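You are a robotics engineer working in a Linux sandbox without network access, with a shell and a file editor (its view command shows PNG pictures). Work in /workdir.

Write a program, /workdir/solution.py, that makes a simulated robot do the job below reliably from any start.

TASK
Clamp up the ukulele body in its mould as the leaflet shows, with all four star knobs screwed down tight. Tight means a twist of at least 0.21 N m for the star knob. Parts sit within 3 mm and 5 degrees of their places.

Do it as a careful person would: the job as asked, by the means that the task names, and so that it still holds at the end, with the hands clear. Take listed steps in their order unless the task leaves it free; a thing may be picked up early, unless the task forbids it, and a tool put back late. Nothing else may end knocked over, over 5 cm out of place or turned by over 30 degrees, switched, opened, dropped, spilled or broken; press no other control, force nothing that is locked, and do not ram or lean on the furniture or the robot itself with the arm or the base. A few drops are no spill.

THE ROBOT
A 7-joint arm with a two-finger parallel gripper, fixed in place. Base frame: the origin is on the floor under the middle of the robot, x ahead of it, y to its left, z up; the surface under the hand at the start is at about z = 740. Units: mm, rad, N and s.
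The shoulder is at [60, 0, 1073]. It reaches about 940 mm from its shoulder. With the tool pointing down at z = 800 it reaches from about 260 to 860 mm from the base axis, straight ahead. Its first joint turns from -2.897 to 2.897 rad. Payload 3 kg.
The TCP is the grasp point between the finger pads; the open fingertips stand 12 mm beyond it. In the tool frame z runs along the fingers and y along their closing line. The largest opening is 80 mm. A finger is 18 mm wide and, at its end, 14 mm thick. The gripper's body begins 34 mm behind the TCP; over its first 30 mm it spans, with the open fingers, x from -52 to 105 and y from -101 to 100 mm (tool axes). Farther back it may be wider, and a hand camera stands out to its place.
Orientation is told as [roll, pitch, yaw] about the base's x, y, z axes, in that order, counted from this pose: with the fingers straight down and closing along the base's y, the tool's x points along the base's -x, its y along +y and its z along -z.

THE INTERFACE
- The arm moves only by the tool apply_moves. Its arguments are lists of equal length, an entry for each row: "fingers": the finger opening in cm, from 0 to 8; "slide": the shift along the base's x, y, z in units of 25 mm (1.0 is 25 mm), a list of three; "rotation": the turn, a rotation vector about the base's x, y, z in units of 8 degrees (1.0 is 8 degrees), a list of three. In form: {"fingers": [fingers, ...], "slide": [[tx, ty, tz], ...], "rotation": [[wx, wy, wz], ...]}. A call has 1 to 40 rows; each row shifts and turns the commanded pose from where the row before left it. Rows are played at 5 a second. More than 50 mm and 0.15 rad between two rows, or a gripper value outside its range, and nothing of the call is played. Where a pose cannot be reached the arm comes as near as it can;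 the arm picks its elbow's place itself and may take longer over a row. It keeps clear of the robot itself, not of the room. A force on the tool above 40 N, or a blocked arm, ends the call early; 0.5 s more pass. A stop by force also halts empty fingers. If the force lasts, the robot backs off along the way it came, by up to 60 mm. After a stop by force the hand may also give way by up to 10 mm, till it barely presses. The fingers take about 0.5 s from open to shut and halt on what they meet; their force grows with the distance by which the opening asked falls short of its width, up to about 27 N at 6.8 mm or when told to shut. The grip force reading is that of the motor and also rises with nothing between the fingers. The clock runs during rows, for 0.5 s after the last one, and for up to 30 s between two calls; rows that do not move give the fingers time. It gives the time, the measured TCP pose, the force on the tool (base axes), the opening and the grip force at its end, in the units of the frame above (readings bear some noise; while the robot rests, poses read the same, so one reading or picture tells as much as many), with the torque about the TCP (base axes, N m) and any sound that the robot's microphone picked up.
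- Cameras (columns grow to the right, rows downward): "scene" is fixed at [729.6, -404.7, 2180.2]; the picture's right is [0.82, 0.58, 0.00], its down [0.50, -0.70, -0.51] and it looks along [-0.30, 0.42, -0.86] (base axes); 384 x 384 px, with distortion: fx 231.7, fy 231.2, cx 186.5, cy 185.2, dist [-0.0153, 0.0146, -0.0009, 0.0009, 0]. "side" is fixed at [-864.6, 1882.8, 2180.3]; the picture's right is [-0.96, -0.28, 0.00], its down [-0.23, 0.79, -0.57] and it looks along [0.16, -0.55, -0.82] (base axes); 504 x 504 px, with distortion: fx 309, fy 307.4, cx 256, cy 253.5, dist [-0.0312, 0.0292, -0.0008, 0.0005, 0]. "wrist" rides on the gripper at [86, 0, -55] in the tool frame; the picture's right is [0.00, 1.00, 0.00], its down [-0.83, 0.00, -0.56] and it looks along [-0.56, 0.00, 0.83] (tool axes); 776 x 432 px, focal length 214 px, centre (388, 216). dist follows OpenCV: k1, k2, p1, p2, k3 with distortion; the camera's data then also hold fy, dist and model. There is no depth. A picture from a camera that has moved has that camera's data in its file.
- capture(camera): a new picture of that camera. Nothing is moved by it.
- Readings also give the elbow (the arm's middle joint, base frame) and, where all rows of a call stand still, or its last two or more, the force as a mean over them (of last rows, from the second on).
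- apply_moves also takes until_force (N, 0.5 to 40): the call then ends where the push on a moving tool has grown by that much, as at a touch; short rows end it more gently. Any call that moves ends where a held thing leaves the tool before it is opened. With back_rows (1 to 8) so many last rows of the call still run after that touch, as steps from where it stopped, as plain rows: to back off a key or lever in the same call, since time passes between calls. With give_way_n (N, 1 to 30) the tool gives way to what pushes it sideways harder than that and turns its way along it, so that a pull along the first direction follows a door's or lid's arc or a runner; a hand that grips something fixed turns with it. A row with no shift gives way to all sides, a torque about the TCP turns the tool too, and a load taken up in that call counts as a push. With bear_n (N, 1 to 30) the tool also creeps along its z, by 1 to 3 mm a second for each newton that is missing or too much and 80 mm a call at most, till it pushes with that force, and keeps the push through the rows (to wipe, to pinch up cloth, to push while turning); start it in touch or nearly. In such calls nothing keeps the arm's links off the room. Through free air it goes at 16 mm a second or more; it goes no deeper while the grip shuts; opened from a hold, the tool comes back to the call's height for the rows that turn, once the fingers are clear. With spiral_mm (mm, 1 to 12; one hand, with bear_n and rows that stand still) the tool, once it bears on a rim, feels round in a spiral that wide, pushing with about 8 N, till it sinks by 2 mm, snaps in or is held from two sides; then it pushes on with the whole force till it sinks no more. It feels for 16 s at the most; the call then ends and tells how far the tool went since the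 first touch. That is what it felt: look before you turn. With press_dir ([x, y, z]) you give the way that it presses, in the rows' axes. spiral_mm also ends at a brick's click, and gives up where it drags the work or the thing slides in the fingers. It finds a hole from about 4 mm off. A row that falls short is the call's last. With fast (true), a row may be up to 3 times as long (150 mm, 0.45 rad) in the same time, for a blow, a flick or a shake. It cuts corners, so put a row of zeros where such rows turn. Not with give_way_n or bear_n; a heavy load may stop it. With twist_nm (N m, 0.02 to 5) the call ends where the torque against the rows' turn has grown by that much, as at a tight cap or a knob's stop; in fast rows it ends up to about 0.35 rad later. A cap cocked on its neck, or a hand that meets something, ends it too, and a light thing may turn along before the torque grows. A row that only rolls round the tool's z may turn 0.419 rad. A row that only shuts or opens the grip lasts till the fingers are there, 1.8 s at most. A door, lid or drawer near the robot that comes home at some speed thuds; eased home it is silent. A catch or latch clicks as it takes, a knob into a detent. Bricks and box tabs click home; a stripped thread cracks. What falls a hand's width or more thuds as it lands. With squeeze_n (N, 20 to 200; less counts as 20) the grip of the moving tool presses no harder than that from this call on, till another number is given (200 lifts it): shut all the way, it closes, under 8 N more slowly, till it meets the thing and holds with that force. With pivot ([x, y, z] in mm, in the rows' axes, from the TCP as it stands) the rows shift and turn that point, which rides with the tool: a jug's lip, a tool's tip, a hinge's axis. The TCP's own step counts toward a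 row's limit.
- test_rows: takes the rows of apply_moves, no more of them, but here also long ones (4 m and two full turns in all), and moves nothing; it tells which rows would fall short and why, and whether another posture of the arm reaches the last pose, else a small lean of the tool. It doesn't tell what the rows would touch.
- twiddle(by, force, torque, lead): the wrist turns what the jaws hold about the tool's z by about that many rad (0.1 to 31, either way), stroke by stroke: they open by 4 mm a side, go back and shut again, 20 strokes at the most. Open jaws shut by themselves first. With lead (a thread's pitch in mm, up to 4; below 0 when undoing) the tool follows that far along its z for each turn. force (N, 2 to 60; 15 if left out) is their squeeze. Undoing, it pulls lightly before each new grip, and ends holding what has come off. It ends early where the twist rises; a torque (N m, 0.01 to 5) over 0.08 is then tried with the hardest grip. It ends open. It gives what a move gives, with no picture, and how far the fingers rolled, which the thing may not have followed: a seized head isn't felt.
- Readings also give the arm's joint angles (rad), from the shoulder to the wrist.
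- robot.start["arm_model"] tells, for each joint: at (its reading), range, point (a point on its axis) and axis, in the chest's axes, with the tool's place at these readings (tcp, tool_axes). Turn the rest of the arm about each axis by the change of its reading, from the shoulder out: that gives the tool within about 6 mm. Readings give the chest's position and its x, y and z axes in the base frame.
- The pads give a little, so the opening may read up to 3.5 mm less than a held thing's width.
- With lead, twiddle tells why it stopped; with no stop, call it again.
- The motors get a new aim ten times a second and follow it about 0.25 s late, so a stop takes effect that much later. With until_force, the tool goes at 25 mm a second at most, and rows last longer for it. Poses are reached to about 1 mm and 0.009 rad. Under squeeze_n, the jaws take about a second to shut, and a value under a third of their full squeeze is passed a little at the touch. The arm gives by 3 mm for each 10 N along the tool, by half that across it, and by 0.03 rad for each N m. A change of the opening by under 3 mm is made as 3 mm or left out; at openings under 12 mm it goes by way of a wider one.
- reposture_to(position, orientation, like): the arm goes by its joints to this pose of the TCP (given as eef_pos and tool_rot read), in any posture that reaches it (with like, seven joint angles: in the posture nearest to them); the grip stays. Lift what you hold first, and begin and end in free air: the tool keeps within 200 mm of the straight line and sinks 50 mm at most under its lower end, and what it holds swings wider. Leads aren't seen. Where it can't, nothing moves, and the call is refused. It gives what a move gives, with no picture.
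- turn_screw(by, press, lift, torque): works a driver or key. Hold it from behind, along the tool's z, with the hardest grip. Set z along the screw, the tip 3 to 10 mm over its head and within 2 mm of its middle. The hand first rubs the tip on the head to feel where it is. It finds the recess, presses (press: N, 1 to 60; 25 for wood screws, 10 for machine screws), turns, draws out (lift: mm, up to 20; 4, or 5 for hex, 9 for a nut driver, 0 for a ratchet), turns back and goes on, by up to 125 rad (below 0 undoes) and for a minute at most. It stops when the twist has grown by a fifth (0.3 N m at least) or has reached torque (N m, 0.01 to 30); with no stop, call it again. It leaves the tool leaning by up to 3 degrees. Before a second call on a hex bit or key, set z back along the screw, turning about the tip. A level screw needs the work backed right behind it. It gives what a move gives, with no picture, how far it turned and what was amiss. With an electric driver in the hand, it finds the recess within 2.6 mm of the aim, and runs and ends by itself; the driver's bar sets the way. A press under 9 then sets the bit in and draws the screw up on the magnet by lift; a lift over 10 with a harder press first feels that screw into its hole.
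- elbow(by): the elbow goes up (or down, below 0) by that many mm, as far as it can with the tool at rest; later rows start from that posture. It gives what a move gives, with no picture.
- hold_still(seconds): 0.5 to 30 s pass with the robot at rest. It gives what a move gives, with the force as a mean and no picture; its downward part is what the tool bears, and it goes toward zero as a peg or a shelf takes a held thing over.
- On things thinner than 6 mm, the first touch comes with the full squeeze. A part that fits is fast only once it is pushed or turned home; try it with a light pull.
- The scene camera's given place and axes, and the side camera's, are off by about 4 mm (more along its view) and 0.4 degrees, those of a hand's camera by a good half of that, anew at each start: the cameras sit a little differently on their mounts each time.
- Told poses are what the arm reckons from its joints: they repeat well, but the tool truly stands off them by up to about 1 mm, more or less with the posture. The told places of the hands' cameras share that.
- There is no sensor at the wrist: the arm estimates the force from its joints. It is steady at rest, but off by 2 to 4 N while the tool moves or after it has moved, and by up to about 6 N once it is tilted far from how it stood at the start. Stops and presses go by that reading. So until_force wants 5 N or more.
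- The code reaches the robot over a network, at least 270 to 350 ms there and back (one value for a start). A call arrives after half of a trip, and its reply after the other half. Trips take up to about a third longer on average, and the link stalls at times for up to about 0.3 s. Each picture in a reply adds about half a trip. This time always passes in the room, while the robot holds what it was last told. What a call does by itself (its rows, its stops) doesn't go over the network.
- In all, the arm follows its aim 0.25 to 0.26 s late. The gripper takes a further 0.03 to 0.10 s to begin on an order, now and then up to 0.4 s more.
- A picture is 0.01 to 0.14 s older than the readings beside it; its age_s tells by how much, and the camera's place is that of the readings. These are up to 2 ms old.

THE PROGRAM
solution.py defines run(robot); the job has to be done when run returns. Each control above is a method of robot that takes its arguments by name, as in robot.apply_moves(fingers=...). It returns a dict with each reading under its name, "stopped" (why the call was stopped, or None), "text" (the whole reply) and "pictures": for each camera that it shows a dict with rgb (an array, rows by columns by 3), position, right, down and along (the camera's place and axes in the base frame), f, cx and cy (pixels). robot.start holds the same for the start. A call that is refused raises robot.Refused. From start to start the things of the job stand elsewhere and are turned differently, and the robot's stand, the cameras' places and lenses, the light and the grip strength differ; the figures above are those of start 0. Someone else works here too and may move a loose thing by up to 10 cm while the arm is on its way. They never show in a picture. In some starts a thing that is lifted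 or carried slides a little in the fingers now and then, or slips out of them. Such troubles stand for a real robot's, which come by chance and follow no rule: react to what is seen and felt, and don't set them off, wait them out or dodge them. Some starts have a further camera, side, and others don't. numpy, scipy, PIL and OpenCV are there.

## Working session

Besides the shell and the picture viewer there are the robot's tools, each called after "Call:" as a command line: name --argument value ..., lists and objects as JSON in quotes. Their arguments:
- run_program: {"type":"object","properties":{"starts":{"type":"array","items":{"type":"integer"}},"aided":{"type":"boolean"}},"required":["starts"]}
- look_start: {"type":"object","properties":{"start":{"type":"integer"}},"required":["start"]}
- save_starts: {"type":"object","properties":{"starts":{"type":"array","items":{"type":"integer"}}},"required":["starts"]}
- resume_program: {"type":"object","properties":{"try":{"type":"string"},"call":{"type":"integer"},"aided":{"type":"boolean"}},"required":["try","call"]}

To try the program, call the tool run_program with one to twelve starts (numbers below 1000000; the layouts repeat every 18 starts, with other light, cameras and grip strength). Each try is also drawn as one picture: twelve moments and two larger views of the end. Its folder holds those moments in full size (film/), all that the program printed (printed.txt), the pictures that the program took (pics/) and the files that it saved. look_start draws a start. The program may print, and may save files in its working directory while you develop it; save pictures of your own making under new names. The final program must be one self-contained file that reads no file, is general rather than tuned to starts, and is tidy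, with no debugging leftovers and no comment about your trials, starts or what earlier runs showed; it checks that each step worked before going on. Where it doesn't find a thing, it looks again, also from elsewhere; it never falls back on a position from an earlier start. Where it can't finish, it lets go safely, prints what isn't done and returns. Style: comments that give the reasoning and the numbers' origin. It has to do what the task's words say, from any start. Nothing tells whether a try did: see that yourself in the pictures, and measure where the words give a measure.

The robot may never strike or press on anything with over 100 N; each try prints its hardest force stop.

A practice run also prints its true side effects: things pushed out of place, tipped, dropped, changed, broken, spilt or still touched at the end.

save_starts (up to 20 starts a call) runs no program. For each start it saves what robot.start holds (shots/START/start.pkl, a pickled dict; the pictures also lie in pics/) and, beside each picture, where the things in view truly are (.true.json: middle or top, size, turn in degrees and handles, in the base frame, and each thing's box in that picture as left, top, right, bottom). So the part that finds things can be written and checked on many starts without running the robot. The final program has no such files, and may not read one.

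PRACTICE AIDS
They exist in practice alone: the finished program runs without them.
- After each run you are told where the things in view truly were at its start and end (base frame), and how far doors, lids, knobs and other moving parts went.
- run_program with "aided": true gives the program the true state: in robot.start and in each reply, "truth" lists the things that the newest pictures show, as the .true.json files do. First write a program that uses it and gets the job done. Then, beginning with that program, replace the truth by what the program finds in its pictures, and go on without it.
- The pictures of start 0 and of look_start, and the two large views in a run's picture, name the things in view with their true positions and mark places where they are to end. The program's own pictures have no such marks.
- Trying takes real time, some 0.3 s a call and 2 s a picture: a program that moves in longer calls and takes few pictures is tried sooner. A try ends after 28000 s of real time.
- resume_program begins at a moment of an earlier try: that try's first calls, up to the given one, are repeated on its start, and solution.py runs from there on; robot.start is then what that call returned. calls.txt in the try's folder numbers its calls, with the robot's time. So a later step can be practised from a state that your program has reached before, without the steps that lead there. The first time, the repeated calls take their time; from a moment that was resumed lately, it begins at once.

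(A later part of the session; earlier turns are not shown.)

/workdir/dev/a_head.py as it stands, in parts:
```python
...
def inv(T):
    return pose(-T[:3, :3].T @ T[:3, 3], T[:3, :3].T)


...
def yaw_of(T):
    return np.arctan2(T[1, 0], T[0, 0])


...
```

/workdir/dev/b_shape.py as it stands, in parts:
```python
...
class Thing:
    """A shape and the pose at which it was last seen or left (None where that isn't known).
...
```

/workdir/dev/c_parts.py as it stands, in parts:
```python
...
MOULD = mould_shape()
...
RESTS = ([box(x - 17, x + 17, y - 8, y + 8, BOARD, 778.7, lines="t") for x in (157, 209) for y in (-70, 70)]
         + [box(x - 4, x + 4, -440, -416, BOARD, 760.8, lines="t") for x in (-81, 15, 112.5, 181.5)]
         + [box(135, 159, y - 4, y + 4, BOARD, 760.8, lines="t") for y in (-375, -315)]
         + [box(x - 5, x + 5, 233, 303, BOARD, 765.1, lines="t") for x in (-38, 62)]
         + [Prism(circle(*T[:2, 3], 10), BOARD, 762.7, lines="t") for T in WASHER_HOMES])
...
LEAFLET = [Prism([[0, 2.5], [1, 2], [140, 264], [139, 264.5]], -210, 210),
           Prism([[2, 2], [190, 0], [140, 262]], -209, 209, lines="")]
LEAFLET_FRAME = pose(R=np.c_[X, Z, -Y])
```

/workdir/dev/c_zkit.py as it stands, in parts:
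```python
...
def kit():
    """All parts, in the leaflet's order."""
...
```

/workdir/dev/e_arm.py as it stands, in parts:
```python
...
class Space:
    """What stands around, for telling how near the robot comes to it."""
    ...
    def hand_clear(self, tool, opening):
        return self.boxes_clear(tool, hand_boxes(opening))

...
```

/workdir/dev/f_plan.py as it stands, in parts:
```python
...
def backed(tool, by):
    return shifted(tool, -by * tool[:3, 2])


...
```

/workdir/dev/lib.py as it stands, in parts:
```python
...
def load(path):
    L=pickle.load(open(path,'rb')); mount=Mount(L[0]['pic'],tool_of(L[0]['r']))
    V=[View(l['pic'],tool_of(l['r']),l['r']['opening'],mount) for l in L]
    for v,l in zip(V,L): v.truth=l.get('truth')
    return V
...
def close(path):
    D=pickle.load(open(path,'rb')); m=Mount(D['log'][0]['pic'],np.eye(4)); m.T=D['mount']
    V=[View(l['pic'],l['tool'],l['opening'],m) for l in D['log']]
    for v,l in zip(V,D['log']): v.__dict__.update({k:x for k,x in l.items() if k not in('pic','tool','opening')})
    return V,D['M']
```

```bash
cd /workdir; cat dev/h_job.py
```

```text
# ----------------------------------------------------------------------------
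# The job
# ----------------------------------------------------------------------------
# The twist that ends a stroke. The arm's torque reading strays by up to 0.2 N m, which
# still leaves more than the 0.21 N m that the task asks for.
TWIST = 0.45
LOBE = np.pi / 3


def screwed(T, angle):
    """A pose turned clockwise about the vertical through it, and sunk as a thread takes it."""
    return nudged(T, np.r_[0, 0, -PITCH * angle / (2 * np.pi), 0, 0, -angle])


class Job(Workplace):
    grip = None      # how the load is held

    # -- Looking ---------------------------------------------------------------
    def refit(self, part, view, spread=(3, 3, 1, 0.02, 0.02, 0.05)):
        """Corrects the pose of a part that isn't in the hand. Returns the share of it that is borne out."""
        T, share = fit([view], part.shape, part.T, spread, self.screens(view, part), (7, 5, 3, 2, 1.5),
                       max(1.2, part.radius / 40))
        say('  refit', part.name, gap(part.T, T) * DEG, share)  #DBG
        part.T = T
        return share

    def see_load(self, view):
        """Measures how the part sits in the fingers. It can only slide along the pads and pivot on them."""
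        part, tool = self.load, view.tool
        if view.opening < self.grip.least:
            raise Dropped(f"the {part.name} is gone from the fingers")
        if self.grip.askew:
            return
        # A curved wall may also twist a little between the pads, and a knob spin till it lies on its lobes.
        spins, play = ((0, -3, 3) if part in self.parts[:2] else [0]), 0.03
        axes, others = tool[:3, :3], self.screens(view, part)
        if part.shape is KNOB:
            spins, play, up = (0, 15, 30, 45), 0.3, (tool @ part.held)[:3, 2]
            axes = squared(np.c_[np.cross(axes[:, 1], up), axes[:, 1], up])

        def rated(T, reaches=(6, 4, 2.5, 1.5)):
            T, share = fit([view], part.shape, T, (2, 0.4, 2, 0.03, 0.06, play), others, reaches, 1.5, axes)
            # Lines in the background may suit a wrong pose, so the less it has moved the likelier it is.
            moved = np.linalg.norm(part.strays(T, tool @ part.held), axis=1).max()
            return share - min(0.007 * moved, 0.12), T

        found = [rated(tool @ part.held), rated(tool @ part.held, (2.5, 1.5))]
        for enough, swing, travel in ((0.82, 30, 8), (0.6, 80, 16)):
            if max(rating for rating, _ in found) < enough:
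                stances = [pose(R=rot(axes[:, 1] * deg(angle)) @ rot(axes[:, 2] * deg(spin)) @ tool[:3, :3]) @ part.held
                           for angle in np.arange(-swing, swing + 0.1, min(120 / part.radius, 5)) for spin in spins]
                spots = carry(tool, [(x, 0, z) for x in range(-travel, travel + 1, 2) for z in range(-6, travel + 5, 2)])
                found += map(rated, sweep([Grain(view)], part.shape, stances, spots, 2, 3))
        share, T = max(found, key=lambda fitted: fitted[0])
        say('  held', carry(inv(tool) @ T @ inv(part.held), 0 * Z), gap(part.held, inv(tool) @ T)[3:] * 57.3, share, self.arm.opening)  #DBG
        if share < 0.45:
            raise Trouble(f"can't make out how the {part.name} is held")
        part.held = inv(tool) @ T

    def see_mould(self, view):
        """The mould as the hand sees it from here, which takes out the arm's own error of about a millimetre."""
        T, share = fit([view], MOULD, self.mould.T, (1.5, 1.5, 1, 0.003, 0.003, 0.005), self.screens(view, self.mould),
                       (3, 2, 1.5), 3)
        say('  mould', carry(T, RIM * Z) - carry(self.mould.T, RIM * Z), gap(self.mould.T, T)[3:] * 57.3, share)  #DBG
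        return T

    # -- Taking and putting down -------------------------------------------------
    def planner(self, part):
        return Planner(self.arm.chain, self.space(part), part, self.mould.T @ part.seat, lambda: self.staged(part))

    def plan(self, part):
        """The next move for a part, and whether that takes it to its seat."""
        planner = self.planner(part)
        for stops in (0, 1, 2, 3, None) if planner.takeable(part.T) else (None,):
            move = planner.anyhow(part.T) if stops is None else planner.way(part.T, stops)
            if move:
                say('plan', part.name, 'stops', stops, 'cost', move.cost, 'grip', move.grip.T[:3, 3], move.grip.T[:3, 1], 'tilt', np.degrees(np.arccos(-np.array([(move.start @ move.grip.T)[2, 2], (move.end @ move.grip.T)[2, 2]]).clip(-1, 1))))  #DBG
                return move, stops == 0
        raise Missing(f"can't get a grip on the {part.name}")

    def take(self, part, move):
        """Looks at the part from close by, since it may have been moved, grips it and lifts it."""
        arm, grip = self.arm, move.grip
        part.T, arm.fingers = move.start, grip.before
        self.travel(backed(part.T @ grip.T, Planner.HOVER))
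        share = self.refit(part, arm.look())
        moved, turned = apart(move.start, part.T)
        # A dark part in the hand's shadow shows few edges; that they lie where they should is then enough.
        if share < (0.45 if moved < 2 and turned < 0.05 else 0.62):
            self.lose(part, move.start)
            raise Trouble(f"the {part.name} isn't where it was")
        if moved > 5:
            raise Trouble(f"the {part.name} has shifted")
        goal = part.T @ grip.T
        arm.line(backed(goal, 14))
        if arm.creep(goal, 4) and apart(goal, arm.tool)[0] > (5 if grip.askew else 2):
            arm.line(backed(arm.aim, 40))
            self.lose(part, part.T)
            raise Trouble(f"something is in the way of the grip on the {part.name}")
        arm.set_fingers(0)
        say('  gripped', arm.opening, arm.force, gap(goal, arm.tool) * DEG)  #DBG
        if not grip.least < arm.opening < grip.width + 3.5:
            arm.set_fingers(grip.before)
            arm.line(backed(arm.aim, 40))
            self.lose(part, part.T)
            raise Trouble(f"the fingers missed the {part.name}")
        part.held, self.load, self.grip = inv(grip.T), part, grip
        arm.line(raised(arm.aim, 30), 10)

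    def let_go(self):
        arm, part = self.arm, self.load
        part.T, self.load = arm.tool @ part.held, None
        arm.set_fingers(self.grip.after)
        arm.line(backed(arm.aim, 45))

    def set_down(self, part, end):
        arm = self.arm
        self.travel(raised(end, 30) @ inv(part.held))
        self.see_load(arm.look())
        goal = end @ inv(part.held)
        goal = raised(goal, max(0.3, 0.8 - self.space().over_ground(goal[None], hand_boxes(self.grip.after))[0]))
        arm.line(raised(goal, 12 if self.grip.askew else 6))
        stop = arm.creep(goal, 2.5)
        say('  set down', stop and stop[:18], arm.force, gap(goal, arm.tool) * DEG)  #DBG
        self.let_go()
        # It may have toppled.
        part.T = end
        if self.refit(part, arm.look(), (3, 3, 1, 0.02, 0.02, 0.2)) < 0.75:
            self.lose(part, end)
        else:
            part.T = self.settled(part, part.T)

    def park(self):
        """Puts the load down on a free place, whichever way it is held."""
        part = self.load
        self.arm.creep(raised(self.arm.aim, part.depth + 5), 5)
        end = self.planner(part).resting(inv(part.held), self.grip.after)
        if end is None:
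            raise Missing(f"there is no room to put the {part.name} down")
        self.set_down(part, end)

    # -- Fitting -------------------------------------------------------------------
    def feel_down(self, goal, depth, sway):
        """Lowers the load 4 mm past the tops of its pins or the edge of its slot, `depth` above the goal.
        To find the way in, it first strokes to and fro in ever new directions, bearing with 2 to 7 N.
        Rows under 1 mm aren't played, and each is doubled for the arm to follow."""
        if sway:
            rows = [shifted(goal, Z * (depth - z) + sway * rot(Z * k * deg(155)) @ X)
                    for k, z in enumerate(np.linspace(0.5, 2.3, 15))]
            self.arm.play([T for T in rows for _ in range(2)], until_force=16)
        return self.arm.play([raised(goal, depth - 4)] * 2, until_force=8)

    def enter(self, part, seat):
        """Gets the part down its pins or into its slot, which have no lead-in. A long part that catches
        at one end pivots in the fingers without any force to be felt: a picture tells."""
        arm = self.arm
        for sway in (0, 1.0, 1.5, 1.0, 2.0, 1.5, 2.5):
            goal = seat @ inv(part.held)
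            if self.space().hand_clear(raised(goal, 3), self.grip.after) < 0:
                raise Trouble(f"the {part.name} has slid too far in the fingers")
            arm.line(raised(goal, part.depth + 3), 8)
            stop = self.feel_down(goal, part.depth, sway)
            self.see_load(arm.look())
            heights = part.strays(arm.tool @ part.held, seat)[:, 2]
            say('  enter', sway, stop and stop[:18], arm.force, 'heights', heights.min() - part.depth, heights.max() - part.depth, self.off(seat))  #DBG
            if heights.max() < part.depth - 1.8:
                # The fingertips reach 1.5 mm under a washer, and a knob stops at the start of its thread.
                end = raised(seat, 2.5 if part.shape is WASHER else THREAD - 2 if part.shape is KNOB else 0.5) @ inv(part.held)
                stop = arm.creep(end)
                say('  down', stop and stop[:18], arm.force, self.off(seat))  #DBG
                if apart(end, arm.tool)[0] < 4:
                    return
                heights = part.strays(arm.tool @ part.held, seat)[:, 2]
            arm.line(raised(arm.aim, max(part.depth + 2 - heights.min(), 3)), 8)
        raise Trouble(f"the {part.name} doesn't go in")

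    def off(self, seat):  #DBG
        return (np.kron(np.eye(2), self.mould.T[:3, :3].T) @ gap(seat, self.arm.tool @ self.load.held)) * DEG  #DBG

    def seat(self, part, end):
        """Brings the held part to its seat, lets go and checks that it stays there."""
        arm, first, second = self.arm, part is self.parts[0], part is self.parts[1]
        nominal = inv(self.mould.T) @ end
        # The spreader passes the short brace's pockets on their neck side and slides under them.
        # The second side passes the ends of the first a little wide, above the mould's rim.
        aside, height = (-24 * Y, 36) if part.shape is SPREADER else (-3 * X, 41) if second else (0 * X, None)
        self.travel(raised(self.mould.T @ shifted(nominal, aside), part.over) @ inv(part.held))
        view = arm.look()
        self.see_load(view)
        M = self.see_mould(view)
        # The sides go in a little short of the mould's wall, so as not to catch on its rim.
        seat = M @ shifted(nominal, -1.5 * X if first else 0.5 * X if second else 0 * X)
        if height:
            arm.line(raised(M @ shifted(nominal, aside), height) @ inv(part.held), 8)
            arm.creep(raised(seat, height) @ inv(part.held))
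        self.enter(part, seat)
        if first:
            arm.creep(M @ shifted(nominal, 0.7 * X + 0.5 * Z) @ inv(part.held))
        self.let_go()
        self.check(part, raised(M @ nominal, THREAD if part.shape is KNOB else 0))

    def check(self, part, seat):
        """A single picture mixes up height and slant, so it is asked whether it fits the part in its seat
        about as well as in any pose nearby."""
        view, left = self.arm.look(), part.T
        part.T = seat
        in_seat, seated = self.refit(part, view, (0.5, 0.5, 0.3, 0.002, 0.002, 0.2 if part.shape is KNOB else 0.005)), part.T
        part.T = left
        anywhere = self.refit(part, view, (3, 3, 3, 0.05, 0.05, 0.05))
        say('==', part.name, in_seat, anywhere, gap(seat, seated) * DEG, gap(seat, part.T) * DEG)  #DBG
        if in_seat > max(0.55, anywhere - 0.15) and apart(seat, seated)[0] < 2.5:
            part.T, part.done = seated, True
            return
        if anywhere < 0.62:
            self.lose(part, left)
        raise Trouble(f"the {part.name} isn't in its seat")

    def install(self, part):
        """Takes a part to its seat. After any trouble it begins anew from how things then lie."""
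        for _ in range(16):
            try:
                if self.load:
                    self.park()
                if part.T is None:
                    self.hunt(part)
                if part.T is None:
                    raise Missing(f"can't find the {part.name}")
                move, last = self.plan(part)
                self.take(part, move)
                (self.seat if last else self.set_down)(part, move.end)
            except Missing:
                raise
            except Trouble as trouble:
                say('TROUBLE', trouble, self.arm.opening, carry(inv(self.mould.T), self.arm.tool[:3, 3]), self.arm.reply['text'][-160:].replace('\n', ' | '))  #DBG
                if self.load and (isinstance(trouble, Dropped) or self.arm.opening < self.grip.least):
                    self.lose(part, self.arm.tool @ part.held)
            if part.done:
                return
        raise Missing(f"the {part.name} won't go in")

    # -- Screwing the knobs down -----------------------------------------------------
    def straddle(self, knob):
        """Brings the open fingers round a knob on its stud, where the joints have most room for a stroke.
        Returns that pose and the lobes that a stroke may pass. Near the base the elbow folds too far for an
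        upright hand, so it leans, and then turns less far."""
        arm, chain, stud = self.arm, self.arm.chain, carry(self.mould.T, knob.seat[:3, 3])
        # The axis is taken halfway between the stud as surveyed and the knob as seen.
        upright = flat(*(stud + knob.T[:3, 3])[:2] / 2, knob.T[2, 3], yaw_of(knob.T))

        def room(T, lobes):
            postures = [chain.posture(screwed(T, angle)) for angle in np.linspace(0, LOBE * lobes + deg(20), 2 * lobes + 3)]
            return min(-1 if q is None else min(chain.roll_left(q), 10 * chain.fold_left(q)) for q in postures)

        for lean, lobes in ((0, 3), (24, 2), (24, 1)):
            poses = [upright @ twin @ grip.T for twin in knob.twins for grip in from_above(8 * Z, Y, 26.8, 0, {lean, -lean})[::2]]
            goal = max([T for T in poses if T[2, 0] > -0.01], key=lambda T: room(T, lobes))      # camera up
            if room(goal, lobes) > 0.4:
                break
        arm.fingers = 40
        self.travel(raised(goal, 30))
        if arm.creep(goal, 6) and apart(goal, arm.tool)[0] > 3:
            raise Trouble("the fingers don't get round a star knob")
        return goal, lobes

    def stroke(self, begin, angle, step):
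        """Turns the knob, pressing a little so that its thread takes, and goes back with open fingers.
        Tells whether the knob held back: the twist ended the stroke, or the lobes forced the jaws apart,
        which with their 15 mm lever takes 0.3 N m even of a weak grip of 20 N."""
        arm = self.arm
        most = 0.4 if begin[2, 2] < -0.999 else 0.14      # what a row may turn
        arm.set_fingers(0)
        width = arm.opening
        angles = np.linspace(0, angle, int(angle / min(step, most)) + 2)[1:]
        stopped = arm.play([raised(screwed(begin, a), -0.25 * a) for a in angles], twist_nm=TWIST)
        say('    stroke', stopped and stopped[:30], np.array(arm.reply['torque']), arm.force, arm.opening, arm.joints[[2, 3, 6]])  #DBG
        held_back = width > 20 and ("torque" in (stopped or "") or arm.opening > width + 1.5)
        turned = wrap(yaw_of(begin @ inv(arm.tool)) - angle / 2) + angle / 2
        arm.set_fingers(40)
        arm.glide([raised(screwed(begin, a), PITCH * (a - turned) / (2 * np.pi))
                   for a in np.linspace(turned, 0, int(abs(turned) / most) + 2)[1:]])
        return held_back

    def wind(self, knob, lobes, beyond=0.0, step=0.4):
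        """Turns a knob on by so many lobes, or till it holds back; after whole lobes the fingers meet its flats
        again. A last stroke may go `beyond` that. Returns whether it held back, and its height above its seat."""
        arm, (begin, most), stopped = self.arm, self.straddle(knob), False
        strokes = [LOBE * min(most, lobes - done) for done in range(0, max(lobes, 1), most)]
        strokes[-1] += beyond
        for angle in strokes:
            stopped = self.stroke(begin, angle, step)
            if stopped:
                break
            begin, knob.T = (raised(T, -PITCH * angle / (2 * np.pi)) for T in (begin, knob.T))
        view = arm.look()
        arm.line(raised(arm.aim, 30))
        others = self.screens(view, knob)
        # It may have stayed behind, if its thread didn't take at once.
        T, share = max((fit([view], KNOB, knob.T @ flat(0, 0, z, deg(spin)), (1, 1, 2, 0.01, 0.01, 0.2), others,
                            (6, 4, 2.5, 1.5), 1.2) for spin in (0, 15, 30, 45) for z in (0, 2.5)),
                       key=lambda found: found[1])
        say('  knob', gap(self.mould.T @ knob.seat, T) * DEG, share)  #DBG
        if share < 0.55:
            raise Trouble("a star knob isn't to be seen on its stud")
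        knob.T = T
        return stopped, T[2, 3] - knob.seat[2, 3]

    def run_down(self, knob):
        """Spins a knob down to just above its washer. Any further and it would lever the bar about
        the soundboard's edge, lifting the other end above the start of the thread."""
        height = knob.T[2, 3] - knob.seat[2, 3]
        for _ in range(6):
            if height < 2.2:
                return
            _, height = self.wind(knob, int(np.clip(round(6 * (height - 1.7) / PITCH), 3, 18)))
        raise Trouble("a star knob doesn't run down its thread")

    def tighten(self):
        """Goes crosswise round the knobs, half a turn at a time, till each has held back. Then each must
        hold back a short slow stroke as well, and be seen down on its washer. Both strokes end between
        two flats, where slipping jaws show."""
        knobs = [self.parts[k] for k in (-4, -1, -3, -2)]
        loose = knobs
        for _ in range(14):
            if loose:
                loose = [knob for knob in loose if not self.wind(knob, 3, deg(20), 0.22)[0]]
                continue
            tries = [self.wind(knob, 0, deg(25), 0.06) for knob in knobs]
            loose = [knob for knob, (stopped, height) in zip(knobs, tries) if not stopped or height > 1.8]
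            if not loose:
                return
        raise Trouble("a star knob doesn't come tight")

    # -- The whole -------------------------------------------------------------------
    def persist(self, step, *arguments):
        """Does a step with empty fingers, and again if it goes wrong."""
        for left in (2, 1, 0):
            try:
                return step(*arguments)
            except Trouble as trouble:
                say('TROUBLE', trouble)  #DBG
                if not left:
                    raise
                self.withdraw(40)

    def withdraw(self, height):
        """Puts down what is held, opens the fingers and lifts the hand."""
        if self.load:
            try:
                self.park()
            except Trouble:
                # Lowered till it touches, it is at least not dropped.
                self.arm.creep(raised(self.arm.aim, BENCH - self.arm.aim[2, 3]), 5)
                self.let_go()
        self.arm.set_fingers(max(self.arm.fingers, 40))
        self.arm.creep(raised(self.arm.aim, height), 5)

    def work(self):
        self.persist(self.survey)
        self.persist(self.take_stock)
        self.assemble()

    def assemble(self):
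        for part in self.parts:
            if not part.done:
                self.install(part)
            if part.shape is KNOB:
                self.persist(self.run_down, part)
        self.persist(self.tighten)
```

```bash
cd /workdir; cat dev/x4.py dev/x7.py dev/x9.py dev/sub.py dev/rep.sh dev/rep2.sh dev/mkstate.py; cat dev/old_drag.txt
```

```text
import pickle, time, traceback, base64, zlib
LOG=[]; STATES=[]; OUT=open('log.txt','w'); DEG=np.array([1,1,1,57.3,57.3,57.3]); CALLS=[0]; T0=time.time()
np.set_printoptions(precision=2,suppress=True,linewidth=200)
STATE=None
def say(*a):
    print(f'[{len(LOG)} c{CALLS[0]} {time.time()-T0:.0f}s]',*[round(float(x),2) if isinstance(x,(float,np.floating)) else x for x in a],file=OUT,flush=True)
class Counted:
    def __init__(s,r): s._r=r; s.start=r.start; s.Refused=r.Refused
    def __getattr__(s,n):
        f=getattr(s._r,n)
        def g(**k):
            CALLS[0]+=1; r=f(**k); t=r.get('text','')
            if r.get('stopped') and not any(x in r['stopped'] for x in ('torque',)): say('   STOP',n,r['stopped'][:150],r.get('eef_pos'),r.get('force'))
            for line in t.split('\n'):
                if line.startswith(('sound','heard','micro')): say('   SOUND',line[:100])
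            return r
        return g
def logged(w):
    arm=w.arm
    def look():
        arm.rest(); r=arm.robot.capture(camera='wrist'); v=View(r['pictures']['wrist'],arm.tool,arm.opening,arm.mount)
        LOG.append(dict(pic=r['pictures']['wrist'],tool=arm.tool,opening=arm.opening,truth=r.get('truth'),q=arm.joints,parts=[(p.T,p.held if p is w.load else None) for p in w.parts],done=[p.done for p in w.parts],call=CALLS[0],leaflet=w.leaflet.T)); return v
    arm.look=look
def restored(robot):
    S=pickle.loads(zlib.decompress(base64.b64decode(STATE))); r=Counted(robot); CALLS[0]=S['call']
    r.start=dict(S['start'],**{k:v for k,v in robot.start.items() if k!='pictures'}); r.start['chest position']=S['start']['chest position']; r.start['chest axes']=S['start']['chest axes']
    w=Job(r); w.arm.mount.T=S['mount']; w.mould.T=w.board.T=w.rests.T=S['M']; w.leaflet.T=S['leaflet']; w.arm.fingers=w.arm.opening
    for p,(T,H),d in zip(w.parts,S['parts'],S['done']):
        p.T,p.done,p.held=T,d,H; p.last_seen=w.mould.T@flat(0,420 if p.shape is KNOB else -280,BOARD)
        if H is not None: w.load=p; w.arm.fingers=0
    return w
def main(w):
    (w.work if STATE is None else w.assemble)(); w.withdraw(100); print('done')
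def run(robot):
    cv2.setNumThreads(1)
    w=Job(Counted(robot)) if STATE is None else restored(robot); logged(w)
    try: main(w)
    except Exception: say(traceback.format_exc()); print(traceback.format_exc()[-300:])
    finally:
        pickle.dump(dict(log=LOG,M=w.mould.T,mount=w.arm.mount.T),open('close.pkl','wb'))
Job.run_down=lambda s,k: None
Job.tighten=lambda s: None

# forced drops
DROP_PARTS=set(range(19))
def dropping(w):
    arm=w.arm; rng=np.random.default_rng(int(arm.first_view.rgb.sum())%100000); todo=set(DROP_PARTS)
    if w.mould.T[0,3]>600: todo-={0,1,2,3,4}
    glide=arm.glide; travel=w.travel; armed=[False]
    def tr(goal):
        armed[0]=w.load is not None and w.parts.index(w.load) in todo and np.linalg.norm(carry(inv(w.mould.T),goal[:3,3])[:2])<170
        try: travel(goal)
        finally: armed[0]=False
    def gl(poses):
        if armed[0] and 5<len(poses)<38:
            todo.discard(w.parts.index(w.load)); armed[0]=False
            k=int(rng.integers(2,len(poses)-1)); rows=poses[:k+2]
            steps=np.array([gap(A,B) for A,B in zip([arm.aim]+rows,rows)])
            arm.note(arm.robot.apply_moves(fingers=[0]*(k-1)+[min(8,(w.grip.width+14)/10)]*3,slide=(steps[:,:3]/25).tolist(),rotation=(steps[:,3:]/deg(8)).tolist()))
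            arm.aim=arm.tool; arm.fingers=arm.opening; say('FORCED DROP',w.load.name,k,len(poses)); raise Dropped('forced')
        glide(poses)
    arm.glide=gl; w.travel=tr
def assemble(w):
    dropping(w)
    for part in w.parts:
        if not part.done:
            try: w.install(part)
            except Missing as e: say('GAVE UP',e); w.withdraw(60)
Job.assemble=assemble
def sub(f,a,b):
    f='/workdir/dev/'+f; s=open(f).read(); assert s.count(a)==1,(f,s.count(a),a); open(f,'w').write(s.replace(a,b))
#!/bin/bash
# summary of the newest runs
cd /workdir; n=$(ls runs | tail -1 | cut -c1-3); n=${1:-$n}
for r in runs/${n}_*; do echo "$r: $(grep -c '\] == ' $r/log.txt) checks; last: $(tail -1 $r/log.txt | cut -c1-110)"; grep "TROUBLE\|Error\|SOUND\|plan.*stops [^0]\|STOP.*\(40 N\|block\|left\)" $r/log.txt | sed 's/ grip \[.*\] tilt/ tilt/; s/ | chest.*//; s/\] [^]]*joints allow.*/]/' | cut -c1-140 | head -${2:-25}; done
#!/bin/bash
grep "FORCED\|GAVE\|TROUBLE\|Error\|SOUND\|\] plan\|\] found\|\] ==\|STOP.*\(40 N\|block\|left\)" /workdir/runs/$1/log.txt | sed 's/ c[0-9]* / /; s/ grip \[.*\] tilt/ tilt/; s/ | chest.*//; s/\] [^]]*joints allow.*/]/; s/\(== [a-z]* [a-z]* [0-9.]* [0-9.]*\).*/\1/; s/\(TROUBLE[^[]*\).*/\1/; s/  */ /g' | cut -c1-120
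# usage: mkstate.py run picture# ndone [call] -> dev/xs.py
exec(open('/workdir/dev/lib.py').read())
import base64,zlib
run=sys.argv[1]; D=pickle.load(open(f'/workdir/runs/{run}/close.pkl','rb')); l=D['log'][int(sys.argv[2])-1]; n=int(sys.argv[3])
st=pickle.load(open(f"/workdir/shots/{int(run.split('start')[1].split('_')[0])%18}/start.pkl",'rb'))
st={k:v for k,v in st.items() if k in('arm_model','chest position','chest axes','pictures')}
p=dict(st['pictures']['wrist']); p['rgb']=np.full((8,8,3),100,np.uint8); st['pictures']={'wrist':p}
S=dict(start=st,mount=D['mount'],M=D['M'],leaflet=l['leaflet'],parts=l['parts'],done=[k<n for k in range(19)],call=l.get('call') or int(sys.argv[4]))
open('/workdir/dev/xs.py','w').write(f"\nSTATE={base64.b64encode(zlib.compress(pickle.dumps(S))).decode()!r}\n"); print('call',S['call'])

    def dragging(self, T, opening):
        """For a long part that lies crosswise and too far out for any grip: the hand's pose with both
        fingertips on its top, and the part's poses on a way that brings an end of it within reach."""
        part, chain = self.part, self.chain
        if part.high[0] - part.low[0] < opening + 28 or np.abs(T[2, 1:3]).max() < 0.995:
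            return None
        across = np.cross(T[:3, 0], Z)
        across *= np.sign(across @ (T[:3, 3] - chain.shoulder))
        # The hand leans as far out as gains reach, and touches with the lower edge of its fingertips.
        R = rot(Z * np.arctan2(across[1], across[0])) @ rot(Y * deg(-46)) @ rot(Z * np.pi) @ DOWN
        hand = pose([*T[:2, 3], carry(T, part.skin)[:, 2].max()] - R @ [-9, 0, 12], R)
        grips = (part.twins[:, None] @ np.array([grip.T for grip in part.holds])).reshape(-1, 4, 4)
        _, rolled, down = (T @ grips)[:, 2, :3].T
        grips = grips[(np.abs(rolled) < 0.1) & (down < -0.69) & (self.space.over_ground(T @ grips, hand_boxes(40)) > 1)]
        steps = itertools.product(range(-90, 91, 10), range(-90, 91, 10), deg(np.arange(-60, 61, 15)))
        ends = [(chain.slack(end @ grips).max(initial=-np.inf), end)
                for end in (nudged(T, np.r_[x, y, 0, 0, 0, turn]) for x, y, turn in steps)]
        for slack, end in sorted(ends, key=lambda found: -found[0]):
            way = between(T, end, 6)
            if (slack > chain.slack(T @ grips).max(initial=np.inf * -1) + 10 and chain.slack(np.array(way) @ inv(T) @ hand).min() > 5
                    and all(self.space.thing_clear(part, raised(P, 5)) > 4 for P in way[::-1])
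                    and all(self.room_cost(P @ inv(T) @ hand, opening) < np.inf for P in way[::-4] + [T])):
                return hand, way
```

```bash
cd /workdir; grep -h "STOP" runs/029_start7/log.txt | cut -c1-260 | head -50; cat dev/lib.py | head -40
```

```text
[54 c203 883s]    STOP apply_moves stopped in row 30: the held thing left the tool; the commanded pose is now the measured one [270.6, 314.6, 857.1] [0.0, -2.6, 0.2]
[74 c299 1226s]    STOP apply_moves stopped in row 4: the held thing left the tool; the commanded pose is now the measured one [467.3, 225.6, 901.0] [-0.9, -1.0, 1.2]
[86 c355 1329s]    STOP apply_moves stopped in row 3: the force on the tool changed by as much as was asked; the commanded pose now lies on the row's line, as far along as the tool got [529.3, 147.3, 768.9] [-0.3, -1.6, 1.9]
[89 c371 1353s]    STOP apply_moves stopped in row 3: the force on the tool changed by as much as was asked; the commanded pose now lies on the row's line, as far along as the tool got [520.3, 168.3, 781.6] [-0.7, -0.5, 1.3]
[104 c440 1446s]    STOP apply_moves stopped in row 3: the force on the tool changed by as much as was asked; the commanded pose now lies on the row's line, as far along as the tool got [534.5, 201.1, 774.1] [-0.2, -1.1, -0.1]
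[123 c530 1556s]    STOP apply_moves stopped in row 3: the force on the tool changed by as much as was asked; the commanded pose now lies on the row's line, as far along as the tool got [529.2, 177.1, 855.9] [-2.1, -0.2, 1.7]
[140 c614 1634s]    STOP apply_moves stopped in row 2: the force on the tool changed by as much as was asked; the commanded pose now lies on the row's line, as far along as the tool got [355.4, 271.3, 823.5] [-0.7, -0.7, 1.1]
[166 c728 1992s]    STOP apply_moves stopped in row 4: the force on the tool changed by as much as was asked; the commanded pose now lies on the row's line, as far along as the tool got [470.8, 501.1, 801.4] [-0.8, -1.5, 1.2]
[170 c743 2013s]    STOP apply_moves stopped in row 4: the force on the tool changed by as much as was asked; the commanded pose now lies on the row's line, as far along as the tool got [470.9, 500.7, 800.1] [-0.4, -2.6, -0.5]
[174 c758 2035s]    STOP apply_moves stopped in row 4: the force on the tool changed by as much as was asked; the commanded pose now lies on the row's line, as far along as the tool got [470.8, 500.5, 797.0] [-0.4, 0.1, 1.3]
[178 c773 2058s]    STOP apply_moves stopped in row 4: the force on the tool changed by as much as was asked; the commanded pose now lies on the row's line, as far along as the tool got [470.5, 501.4, 799.1] [-1.2, -0.6, -0.6]
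[201 c874 2205s]    STOP apply_moves stopped in row 10: the held thing left the tool; the commanded pose is now the measured one [103.9, 545.3, 890.9] [-0.4, -1.3, 0.0]
[232 c1005 2350s]    STOP apply_moves stopped in row 9: the held thing left the tool; the commanded pose is now the measured one [138.4, 519.5, 873.8] [-0.6, -1.8, 0.9]
[237 c1030 2382s]    STOP apply_moves stopped in row 3: the force on the tool changed by as much as was asked; the commanded pose now lies on the row's line, as far along as the tool got [527.6, 177.2, 775.2] [-0.7, -2.6, -0.1]
[241 c1049 2402s]    STOP apply_moves stopped in row 3: the force on the tool changed by as much as was asked; the commanded pose now lies on the row's line, as far along as the tool got [356.7, 465.3, 861.9] [-0.5, -2.0, 0.4]
[252 c1105 2464s]    STOP apply_moves stopped in row 2: the force on the tool changed by as much as was asked; the commanded pose now lies on the row's line, as far along as the tool got [211.4, 319.4, 861.4] [1.0, -1.4, -1.6]
[260 c1143 2507s]    STOP apply_moves stopped in row 2: the force on the tool changed by as much as was asked; the commanded pose now lies on the row's line, as far along as the tool got [447.6, 372.9, 857.8] [-0.8, -2.3, -0.2]
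[293 c1252 2784s]    STOP apply_moves stopped in row 2: the force on the tool passed its limit at 40 N (the readings are from after the stop); the commanded pose is now the measured one [144.4, 421.8, 780.2] [-2.3, -1.5, 4.1]
[294 c1258 2792s]    STOP apply_moves stopped in row 5: the force on the tool changed by as much as was asked; the commanded pose now lies on the row's line, as far along as the tool got [531.4, 175.6, 780.1] [-0.6, -2.4, 2.3]
[304 c1309 2852s]    STOP apply_moves stopped in row 2: the force on the tool changed by as much as was asked; the commanded pose now lies on the row's line, as far along as the tool got [303.4, 227.5, 861.8] [-0.1, -0.8, 0.1]
import time
import glob,os,pickle,sys,json
_g=globals(); say=print; import numpy as np; DEG=np.array([1,1,1,57.3,57.3,57.3])
for _f in sorted(glob.glob('/workdir/dev/[a-w]_*.py')):
    exec(compile(open(_f).read(),_f,'exec'),_g)
np.set_printoptions(precision=2,suppress=True,linewidth=170)
def tool_of(r): return pose(r['eef_pos'],Rotation.from_euler('xyz',r['tool_rot']).as_matrix()@DOWN)
def load(path):
    L=pickle.load(open(path,'rb')); mount=Mount(L[0]['pic'],tool_of(L[0]['r']))
    V=[View(l['pic'],tool_of(l['r']),l['r']['opening'],mount) for l in L]
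    for v,l in zip(V,L): v.truth=l.get('truth')
    return V
def grid(ims,n):
    ims=list(ims)
    while len(ims)%n: ims.append(ims[0]*0)
    return np.vstack([np.hstack(ims[k:k+n]) for k in range(0,len(ims),n)])
def show(v,C,w,h,s,bodies=(),gamma=.7,others=(),past_hand=True,spacing=2.0,pts=None,text=None):
    c=v.project(np.array(C,float))
    M=np.array([[1/s,0,c[0]-w/2/s],[0,1/s,c[1]-h/2/s]])
    im=cv2.warpAffine(np.ascontiguousarray(v.rgb[:,:,::-1]),M,(w,h),flags=cv2.INTER_CUBIC|cv2.WARP_INVERSE_MAP)
    im=(255*(im/255.)**gamma).astype(np.uint8)
    def dot(p,col):
        q=(p-c)*s+[w/2,h/2]
        if np.all(np.abs(q)<1e4): cv2.circle(im,tuple(int(x) for x in np.round(q*16)),16,col,-1,cv2.LINE_AA,4)
    for k,(b,T) in enumerate(bodies):
        e=Edges(v,b,T,list(others)+[x for j,x in enumerate(bodies) if j!=k],spacing,past_hand)
        for p in e.pixels: dot(p,(0,255,0))
    if pts is not None:
        for p in v.project(pts): dot(p,(255,0,255))
    if text: cv2.putText(im,str(text),(3,14),0,.5,(0,255,255),1,cv2.LINE_AA)
    return im
def survey(i):
    f,M,T=pickle.load(open('/workdir/dev/surveys.pkl','rb'))[i]; V=load('/workdir/'+f); V[0].mount.T=T
    return V,M
def close(path):
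    D=pickle.load(open(path,'rb')); m=Mount(D['log'][0]['pic'],np.eye(4)); m.T=D['mount']
    V=[View(l['pic'],l['tool'],l['opening'],m) for l in D['log']]
    for v,l in zip(V,D['log']): v.__dict__.update({k:x for k,x in l.items() if k not in('pic','tool','opening')})
    return V,D['M']
```

```bash
cd /workdir; grep -n "" runs/029_start7/log.txt | sed -n '/\[16[3-9] /,/\[183 /p' | grep -v guesses | cut -c1-200 | head -60; ls runs/029_start7; 
```

```text
338:[163 c715 1864s]   review clamp bar [-0.39 -0.27 -0.04  0.1  -0.19 -0.04] 0.99
340:[163 c715 1884s] closer look [135.51  29.7  764.7 ]
343:[165 c721 1900s] found clamp bar 0.86 at [131.6  25.5 785. ] up [ 0.    0.29 -0.96] x [0. 1. 0.]
344:[165 c721 1981s] GAVE UP can't get a grip on the clamp bar
345:[165 c723 1989s] plan clamp bar stops 0 cost 1.96 grip [0.  0.  7.5] [0. 1. 0.] tilt [0.57 0.  ]
346:[166 c726 1991s]   refit clamp bar [-0.62  0.08  0.43  0.26  0.28  0.06] 0.95
347:[166 c728 1992s]    STOP apply_moves stopped in row 4: the force on the tool changed by as much as was asked; the commanded pose now lies on the row's line, as far along as the tool got [470.8, 50
348:[166 c729 1993s] TROUBLE something is in the way of the grip on the clamp bar 32.0 [207.89   0.01 840.8 ] 0] | joints allow a turn about the tool's z of: [4.014, -2.793] | chest position: [0.0, 0.
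349:[166 c729 1993s] hunt clamp bar 0 [209.25   0.62 752.7 ]
350:[169 c738 1999s]   review clamp bar [-0.47  0.11  0.   -0.64  0.45 -0.  ] 0.98
352:[169 c738 2008s] found clamp bar 0.98 at [209.5   0.3 786.6] up [ 0.   -0.01  1.  ] x [0. 1. 0.]
353:[169 c738 2008s] plan clamp bar stops 0 cost 1.96 grip [0.  0.  7.5] [-0. -1. -0.] tilt [0.73 0.  ]
354:[170 c741 2012s]   refit clamp bar [-0.41 -0.01 -0.06  0.02  0.15 -0.05] 0.96
355:[170 c743 2013s]    STOP apply_moves stopped in row 4: the force on the tool changed by as much as was asked; the commanded pose now lies on the row's line, as far along as the tool got [470.9, 50
356:[170 c744 2013s] TROUBLE something is in the way of the grip on the clamp bar 31.7 [208.6    0.29 839.9 ] 0] | joints allow a turn about the tool's z of: [4.014, -2.793] | chest position: [0.0, 0.
357:[170 c744 2013s] hunt clamp bar 0 [209.16   0.58 752.7 ]
358:[173 c753 2020s]   review clamp bar [-0.03 -0.16 -0.05 -0.12  0.31  0.02] 0.98
360:[173 c753 2030s] found clamp bar 0.98 at [209.4   0.2 786.7] up [-0.01  0.01  1.  ] x [ 0.   -1.   -0.01]
361:[173 c753 2030s] plan clamp bar stops 0 cost 1.96 grip [0.  0.  7.5] [0. 1. 0.] tilt [0.75 0.  ]
362:[174 c756 2034s]   refit clamp bar [-0.22  0.13  0.12  0.21 -0.22 -0.11] 0.95
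363:[174 c758 2035s]    STOP apply_moves stopped in row 4: the force on the tool changed by as much as was asked; the commanded pose now lies on the row's line, as far along as the tool got [470.8, 50
364:[174 c759 2035s] TROUBLE something is in the way of the grip on the clamp bar 31.7 [208.32   0.15 836.8 ] 0] | joints allow a turn about the tool's z of: [4.014, -2.793] | chest position: [0.0, 0.
365:[174 c759 2035s] hunt clamp bar 0 [209.36   0.48 752.7 ]
366:[177 c768 2042s]   review clamp bar [-0.07  0.07  0.1  -0.25 -0.08  0.  ] 0.99
368:[177 c768 2053s] found clamp bar 0.99 at [209.4   0.3 786.8] up [ 0.   -0.01  1.  ] x [0. 1. 0.]
369:[177 c768 2053s] plan clamp bar stops 0 cost 1.97 grip [0.  0.  7.5] [0. 1. 0.] tilt [0.78 0.  ]
370:[178 c771 2057s]   refit clamp bar [-0.28  0.09  0.17 -0.13  0.41 -0.04] 0.95
371:[178 c773 2058s]    STOP apply_moves stopped in row 4: the force on the tool changed by as much as was asked; the commanded pose now lies on the row's line, as far along as the tool got [470.5, 50
372:[178 c774 2059s] TROUBLE something is in the way of the grip on the clamp bar 31.7 [208.81   0.79 839.1 ] 2] | joints allow a turn about the tool's z of: [4.014, -2.793] | chest position: [0.0, 0.
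373:[178 c774 2059s] hunt clamp bar 0 [209.24   0.59 752.7 ]
374:[181 c783 2065s]   review clamp bar [ 0.2  -0.1  -0.05  0.01  0.05  0.02] 0.99
376:[181 c783 2076s] found clamp bar 0.98 at [209.4   0.3 786.9] up [ 0.   -0.01  1.  ] x [0. 1. 0.]
377:[181 c783 2076s] plan clamp bar stops 0 cost 1.96 grip [0.  0.  7.5] [0. 1. 0.] tilt [0.72 0.  ]
378:[182 c786 2081s]   refit clamp bar [-0.41  0.    0.    0.26  0.14 -0.1 ] 0.95
379:[182 c789 2082s]   gripped 23.4 [ 0.  -3.   0.2] [ 0.69 -0.77 -0.36  0.24  0.07  0.1 ]
380:[182 c791 2086s] FORCED DROP clamp bar 9 16
381:[182 c791 2086s] TROUBLE forced 37.4 [ 69.58 -49.5  895.6 ] s allow a turn about the tool's z of: [2.618, -3.84] | chest position: [-0.1, -0.1, 1072.9] | chest axes: [[1.0, 0.0, 0.0001], [0.0, 1.0
382:[182 c791 2086s] hunt clamp bar 0 [ 69.61 -49.51 798.2 ]
383:[185 c800 2093s]   review clamp bar [ 0.3  -0.14 -0.02 -0.03 -0.01 -0.14] 0.86
385:[185 c800 2111s] found clamp bar 0.96 at [111.8 -18.6 810.5] up [-0.19  0.1   0.98] x [ 0.81  0.56 -0.19]
386:[185 c800 2111s] plan clamp bar stops 0 cost 2.43 grip [0.  0.  7.5] [0. 1. 0.] tilt [12.34  0.  ]
387:[186 c803 2116s]   refit clamp bar [-0.51 -0.51 -0.9   0.81 -0.1  -0.2 ] 0.92
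388:[186 c806 2119s]   gripped 23.4 [ 0.5 -1.2  0. ] [ 0.48 -0.13  0.59  0.15  0.11 -0.02]
389:[187 c810 2124s]   held [-0.13 -0.02 -0.59] [-0.03  0.91 -0.08] 0.93 23.4
390:[187 c810 2125s]   mould [-0.38 -0.23  0.24] [ 0.04  0.06 -0.03] 0.95
391:[188 c814 2127s]   held [ 0.    0.02 -0.  ] [0.03 0.01 0.01] 0.95 23.4
392:[188 c814 2127s]   enter 0 None [-0.6 -0.6  1.7] heights -3.89 -3.44 [ 0.22 -0.25 27.44 -0.07  0.1  -0.2 ]
393:[188 c815 2129s]   down None [-0.9 -1.5  0.8] [ 0.43 -0.18 -0.06 -0.07  0.1  -0.2 ]
394:[189 c819 2131s]   refit clamp bar [ 0.17  0.11 -0.46  0.05 -0.05 -0.4 ] 0.85
395:[189 c819 2131s]   refit clamp bar [ 0.26  0.5  -1.98  1.07 -0.22 -0.12] 0.93
396:[189 c819 2131s] == clamp bar 0.85 0.93 [ 0.17  0.11 -0.46  0.05 -0.05 -0.4 ] [ 0.7   0.68 -2.04  0.94 -0.2  -0.32]
397:[189 c819 2131s] plan washer stops 0 cost 1.51 grip [0. 0. 9.] [-0. -1. -0.] tilt [0.03 0.  ]
398:[190 c822 2134s]   refit washer [-0.16 -0.56  0.3  -0.09  0.04 -0.07] 0.92
399:[190 c825 2135s]   gripped 20.9 [-1.  -0.8  0.2] [-0.29  0.58  0.23  0.15  0.06 -0.12]
400:[190 c827 2139s]    SOUND heard: thud
401:[190 c827 2139s] FORCED DROP washer 14 27
402:[190 c827 2139s] TROUBLE forced 36.0 [ 32.73 197.92 890.6 ] low a turn about the tool's z of: [2.967, -3.491] | chest position: [0.0, 0.0, 1072.9] | chest axes: [[1.0, 0.0, 0.0], [0.0, 1.0, 0.0], 
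403:[190 c827 2139s] hunt washer 0 [ 32.74 198.1  752.7 ]
405:[193 c836 2147s] found washer 0.96 at [ 14.6 229.  754.2] up [-0. -0.  1.] x [ 0.89 -0.45 -0.  ]
406:[193 c836 2147s] plan washer stops 0 cost 6.46 grip [ 0.   0.  11.4] [-0. -1. -0.] tilt [0. 0.]
calls.txt
close.pkl
film
film.png
log.txt
pics
printed.txt
solution.py
```

```bash
cd /workdir; cat dev/t28.py | head -30; cat runs/029_start7/printed.txt | head -30; cat > dev/t43.py <<'E'
exec(open('/workdir/dev/lib.py').read())
exec(open('/workdir/dev/t28.py').read().split('if __name__')[0].split('\n',1)[1]) if False else None
V,M=close('/workdir/runs/029_start7/close.pkl')
v=V[165]; L=inv(M)@v.leaflet@inv(LEAFLET_FRAME); print(L[:3,3],np.degrees(yaw_of(L)))
print(inv(M)@v.tool, v.q)
parts=kit()
th=[Thing('m',MOULD,M),Thing('r',RESTS,M),Thing('l',LEAFLET,v.leaflet)]
for p,(T,H) in zip(parts,v.parts):
    if T is not None: th.append(Thing(p.name,p.shape,T))
tool=backed(v.tool,-50)
for t in th:
    s=Space(M,[t]); c=s.hand_clear(tool,32)
    if c<20: print(t.name,c)
E
python3 dev/t43.py; python3 - <<'E'
import json,glob
for f in glob.glob('/workdir/shots/7/pics/*scene*.true.json'):
    d=json.load(open(f))
    for t in (d if isinstance(d,list) else d.get('things',d)):
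        if 'leaf' in str(t)[:60]: print(t)
E
```

```text
# world of a run at a picture
exec(open('/workdir/dev/t27.py').read().split("if __name__")[0])
def world(run,i=-1):
    V,M=close(f'/workdir/runs/{run}/close.pkl'); w=job(V[i],M); w.arm=type('A',(),{})(); w.V=V
    w.arm.chain=Chain(pickle.load(open(f'/workdir/shots/{int(run.split("start")[1])%18}/start.pkl','rb'))); return w
done
[319.66 106.74 739.97] -18.09200645062675
[[ -0.    -1.     0.01 209.24]
 [ -1.     0.    -0.01   0.65]
 [  0.    -0.01  -1.   843.8 ]
 [  0.     0.     0.     1.  ]] [ 0.5   0.65  0.42  1.83 -0.38  0.74 -1.23]
l 15.676199067041445
clamp bar 3.75775146484375
```

```bash
cd /workdir; ls shots/7/pics; python3 - <<'E'
import json,glob
for f in glob.glob('/workdir/shots/7/pics/*scene*.true.json'):
    d=json.load(open(f))
    print(str(d)[:1500])
E
grep -n "" runs/029_start7/calls.txt | sed -n '724,730p;785,790p' | cut -c1-300
```

```text
000_scene.json
000_scene.png
000_scene.true.json
000_side.json
000_side.png
000_side.true.json
000_wrist.json
000_wrist.png
000_wrist.true.json
{'time_s': 0.0, 'things': [{'name': 'bent side', 'centre': [565.0, 109.0, 778.0], 'size': [234.0, 84.0, 50.0], 'yaw': -135.0, 'tilt': 0, 'foot_top_z': [753.0, 803.0], 'box': [115, 65, 138, 76]}, {'name': 'bent side', 'centre': [484.0, 190.0, 778.0], 'size': [234.0, 84.0, 50.0], 'yaw': -135.0, 'tilt': 0, 'foot_top_z': [753.0, 803.0], 'box': [111, 69, 135, 80]}, {'name': 'neck block', 'centre': [723.0, 336.0, 751.0], 'size': [22.0, 44.0, 49.0], 'yaw': -116.0, 'tilt': 90, 'foot_top_z': [740.0, 762.0]}, {'name': 'tail block', 'centre': [763.0, 308.0, 747.0], 'size': [14.0, 36.0, 49.0], 'yaw': -125.0, 'tilt': 90, 'foot_top_z': [740.0, 754.0]}, {'name': 'waist spreader', 'centre': [704.0, 244.0, 765.0], 'size': [19.0, 96.0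, 24.0], 'yaw': 45.0, 'tilt': 0, 'foot_top_z': [753.0, 777.0], 'box': [108, 66, 114, 72]}, {'name': 'long brace', 'centre': [603.0, 26.0, 766.0], 'size': [7.0, 161.0, 10.0], 'yaw': -45.0, 'tilt': 0, 'foot_top_z': [761.0, 771.0]}, {'name': 'soundboard', 'centre': [157.0, 564.0, 768.0], 'size': [290.0, 172.0, 3.0], 'yaw': 45.0, 'tilt': 0, 'foot_top_z': [767.0, 769.0], 'box': [75, 94, 105, 105]}, {'name': 'clamp bar', 'centre': [435.0, 463.0, 787.0], 'size': [24.0, 234.0, 16.0], 'yaw': 45.0, 'tilt': 0, 'foot_top_z': [779.0, 795.0], 'box': [86, 75, 103, 87]}, {'name': 'clamp bar', 'centre': [472.0, 500.0, 787.0], 'size': [24.0, 234.0, 16.0], 'yaw': 45.0, 'tilt': 0, 'foot_top_z': [779.0, 795.0], 'box': [81, 75, 98, 86]}, {'name': 'thick washer', 'centre': [161.0, 730.0
724:724 2077.0 s apply_moves
725:725 2078.3 s hold_still
726:726 2078.6 s capture
727:727 2080.4 s apply_moves
728:728 2082.2 s apply_moves
729:729 2084.0 s apply_moves
730:730 2088.5 s apply_moves
785:785 2241.4 s hold_still
786:786 2241.7 s capture
787:787 2243.6 s apply_moves
788:788 2245.2 s apply_moves
789:789 2246.5 s apply_moves
790:790 2248.5 s apply_moves
```

```bash
cd /workdir; cat dev/v1.py; python3 dev/v1.py 029_start7 165,181 1 9,10 2>&1 | tail -3
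```

```text
# usage: v1.py run idx[,idx..] [scale] [parts]  -> v/a.png ; whole pictures with the believed parts drawn
exec(open('/workdir/dev/lib.py').read())
V,M=close(f'/workdir/runs/{sys.argv[1]}/close.pkl'); K=kit(); s=float(sys.argv[3]) if len(sys.argv)>3 else 1
which=list(map(int,sys.argv[4].split(','))) if len(sys.argv)>4 else []
ims=[]
for i in map(int,sys.argv[2].split(',')):
    v=V[i-1]; B=[(K[k].shape,T if H is None else v.tool@H) for k,(T,H) in enumerate(v.parts) if k in which and T is not None]
    c=v.eye+100*v.rays(np.array([388,200.]))
    w,h=(776,400) if s<=1 else (776,480)
    ims.append(show(v,c,w,h,s,B,text=i,gamma=.8,spacing=3))
cv2.imwrite('/workdir/v/a.png',grid(ims,2) if len(ims)>1 else ims[0])
```

View /workdir/v/a.png

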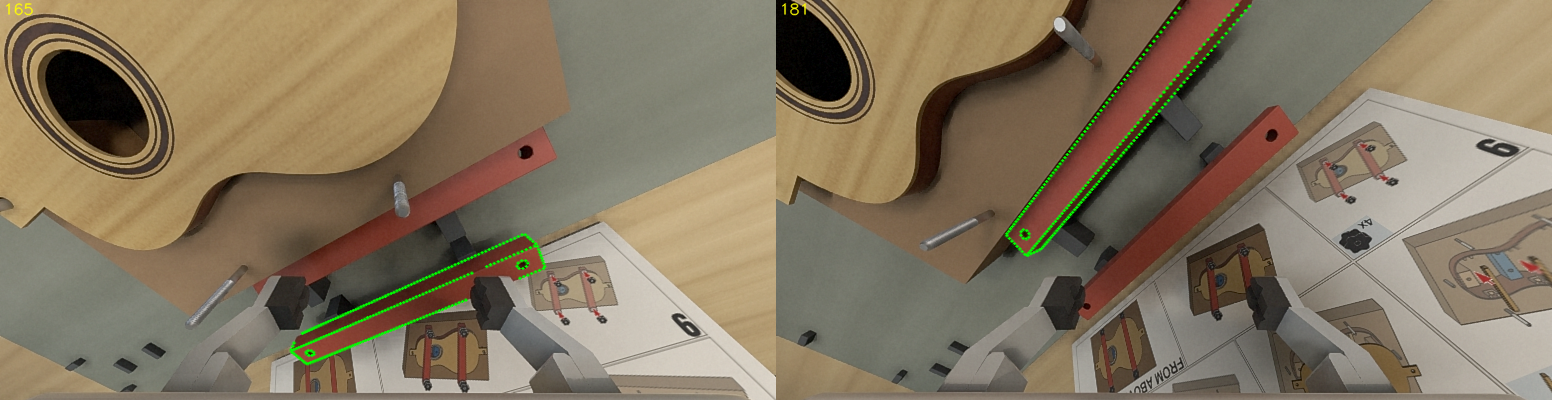

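```bash
cd /workdir; python3 - <<'E'
import json,glob
for f in glob.glob('/workdir/shots/7/pics/*.true.json'):
    d=json.load(open(f))
    for t in d['things']:
        if not any(k in t['name'] for k in ('side','block','brace','bar','washer','knob','spreader','sound')): print(f[-20:],t)
E
```

```text
/000_wrist.true.json {'name': 'body mould', 'centre': [324.0, 352.0, 800.0], 'size': [304.0, 236.0, 94.0], 'yaw': -45.0, 'tilt': 0, 'foot_top_z': [753.0, 846.0], 'box': [167, 0, 446, 275]}
/000_wrist.true.json {'name': 'mould workboard', 'centre': [357.0, 385.0, 759.0], 'size': [920.0, 370.0, 39.0], 'yaw': -45.0, 'tilt': 0, 'foot_top_z': [740.0, 779.0], 'box': [134, 0, 728, 334]}
s/000_side.true.json {'name': 'body mould', 'centre': [324.0, 352.0, 800.0], 'size': [304.0, 236.0, 94.0], 'yaw': -45.0, 'tilt': 0, 'foot_top_z': [753.0, 846.0], 'box': [132, 110, 195, 147]}
s/000_side.true.json {'name': 'mould workboard', 'centre': [357.0, 385.0, 759.0], 'size': [920.0, 370.0, 39.0], 'yaw': -45.0, 'tilt': 0, 'foot_top_z': [740.0, 779.0], 'box': [84, 99, 213, 174]}
/000_scene.true.json {'name': 'body mould', 'centre': [324.0, 352.0, 800.0], 'size': [304.0, 236.0, 94.0], 'yaw': -45.0, 'tilt': 0, 'foot_top_z': [753.0, 846.0], 'box': [88, 72, 129, 96]}
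/000_scene.true.json {'name': 'mould workboard', 'centre': [357.0, 385.0, 759.0], 'size': [920.0, 370.0, 39.0], 'yaw': -45.0, 'tilt': 0, 'foot_top_z': [740.0, 779.0], 'box': [57, 66, 140, 116]}
```

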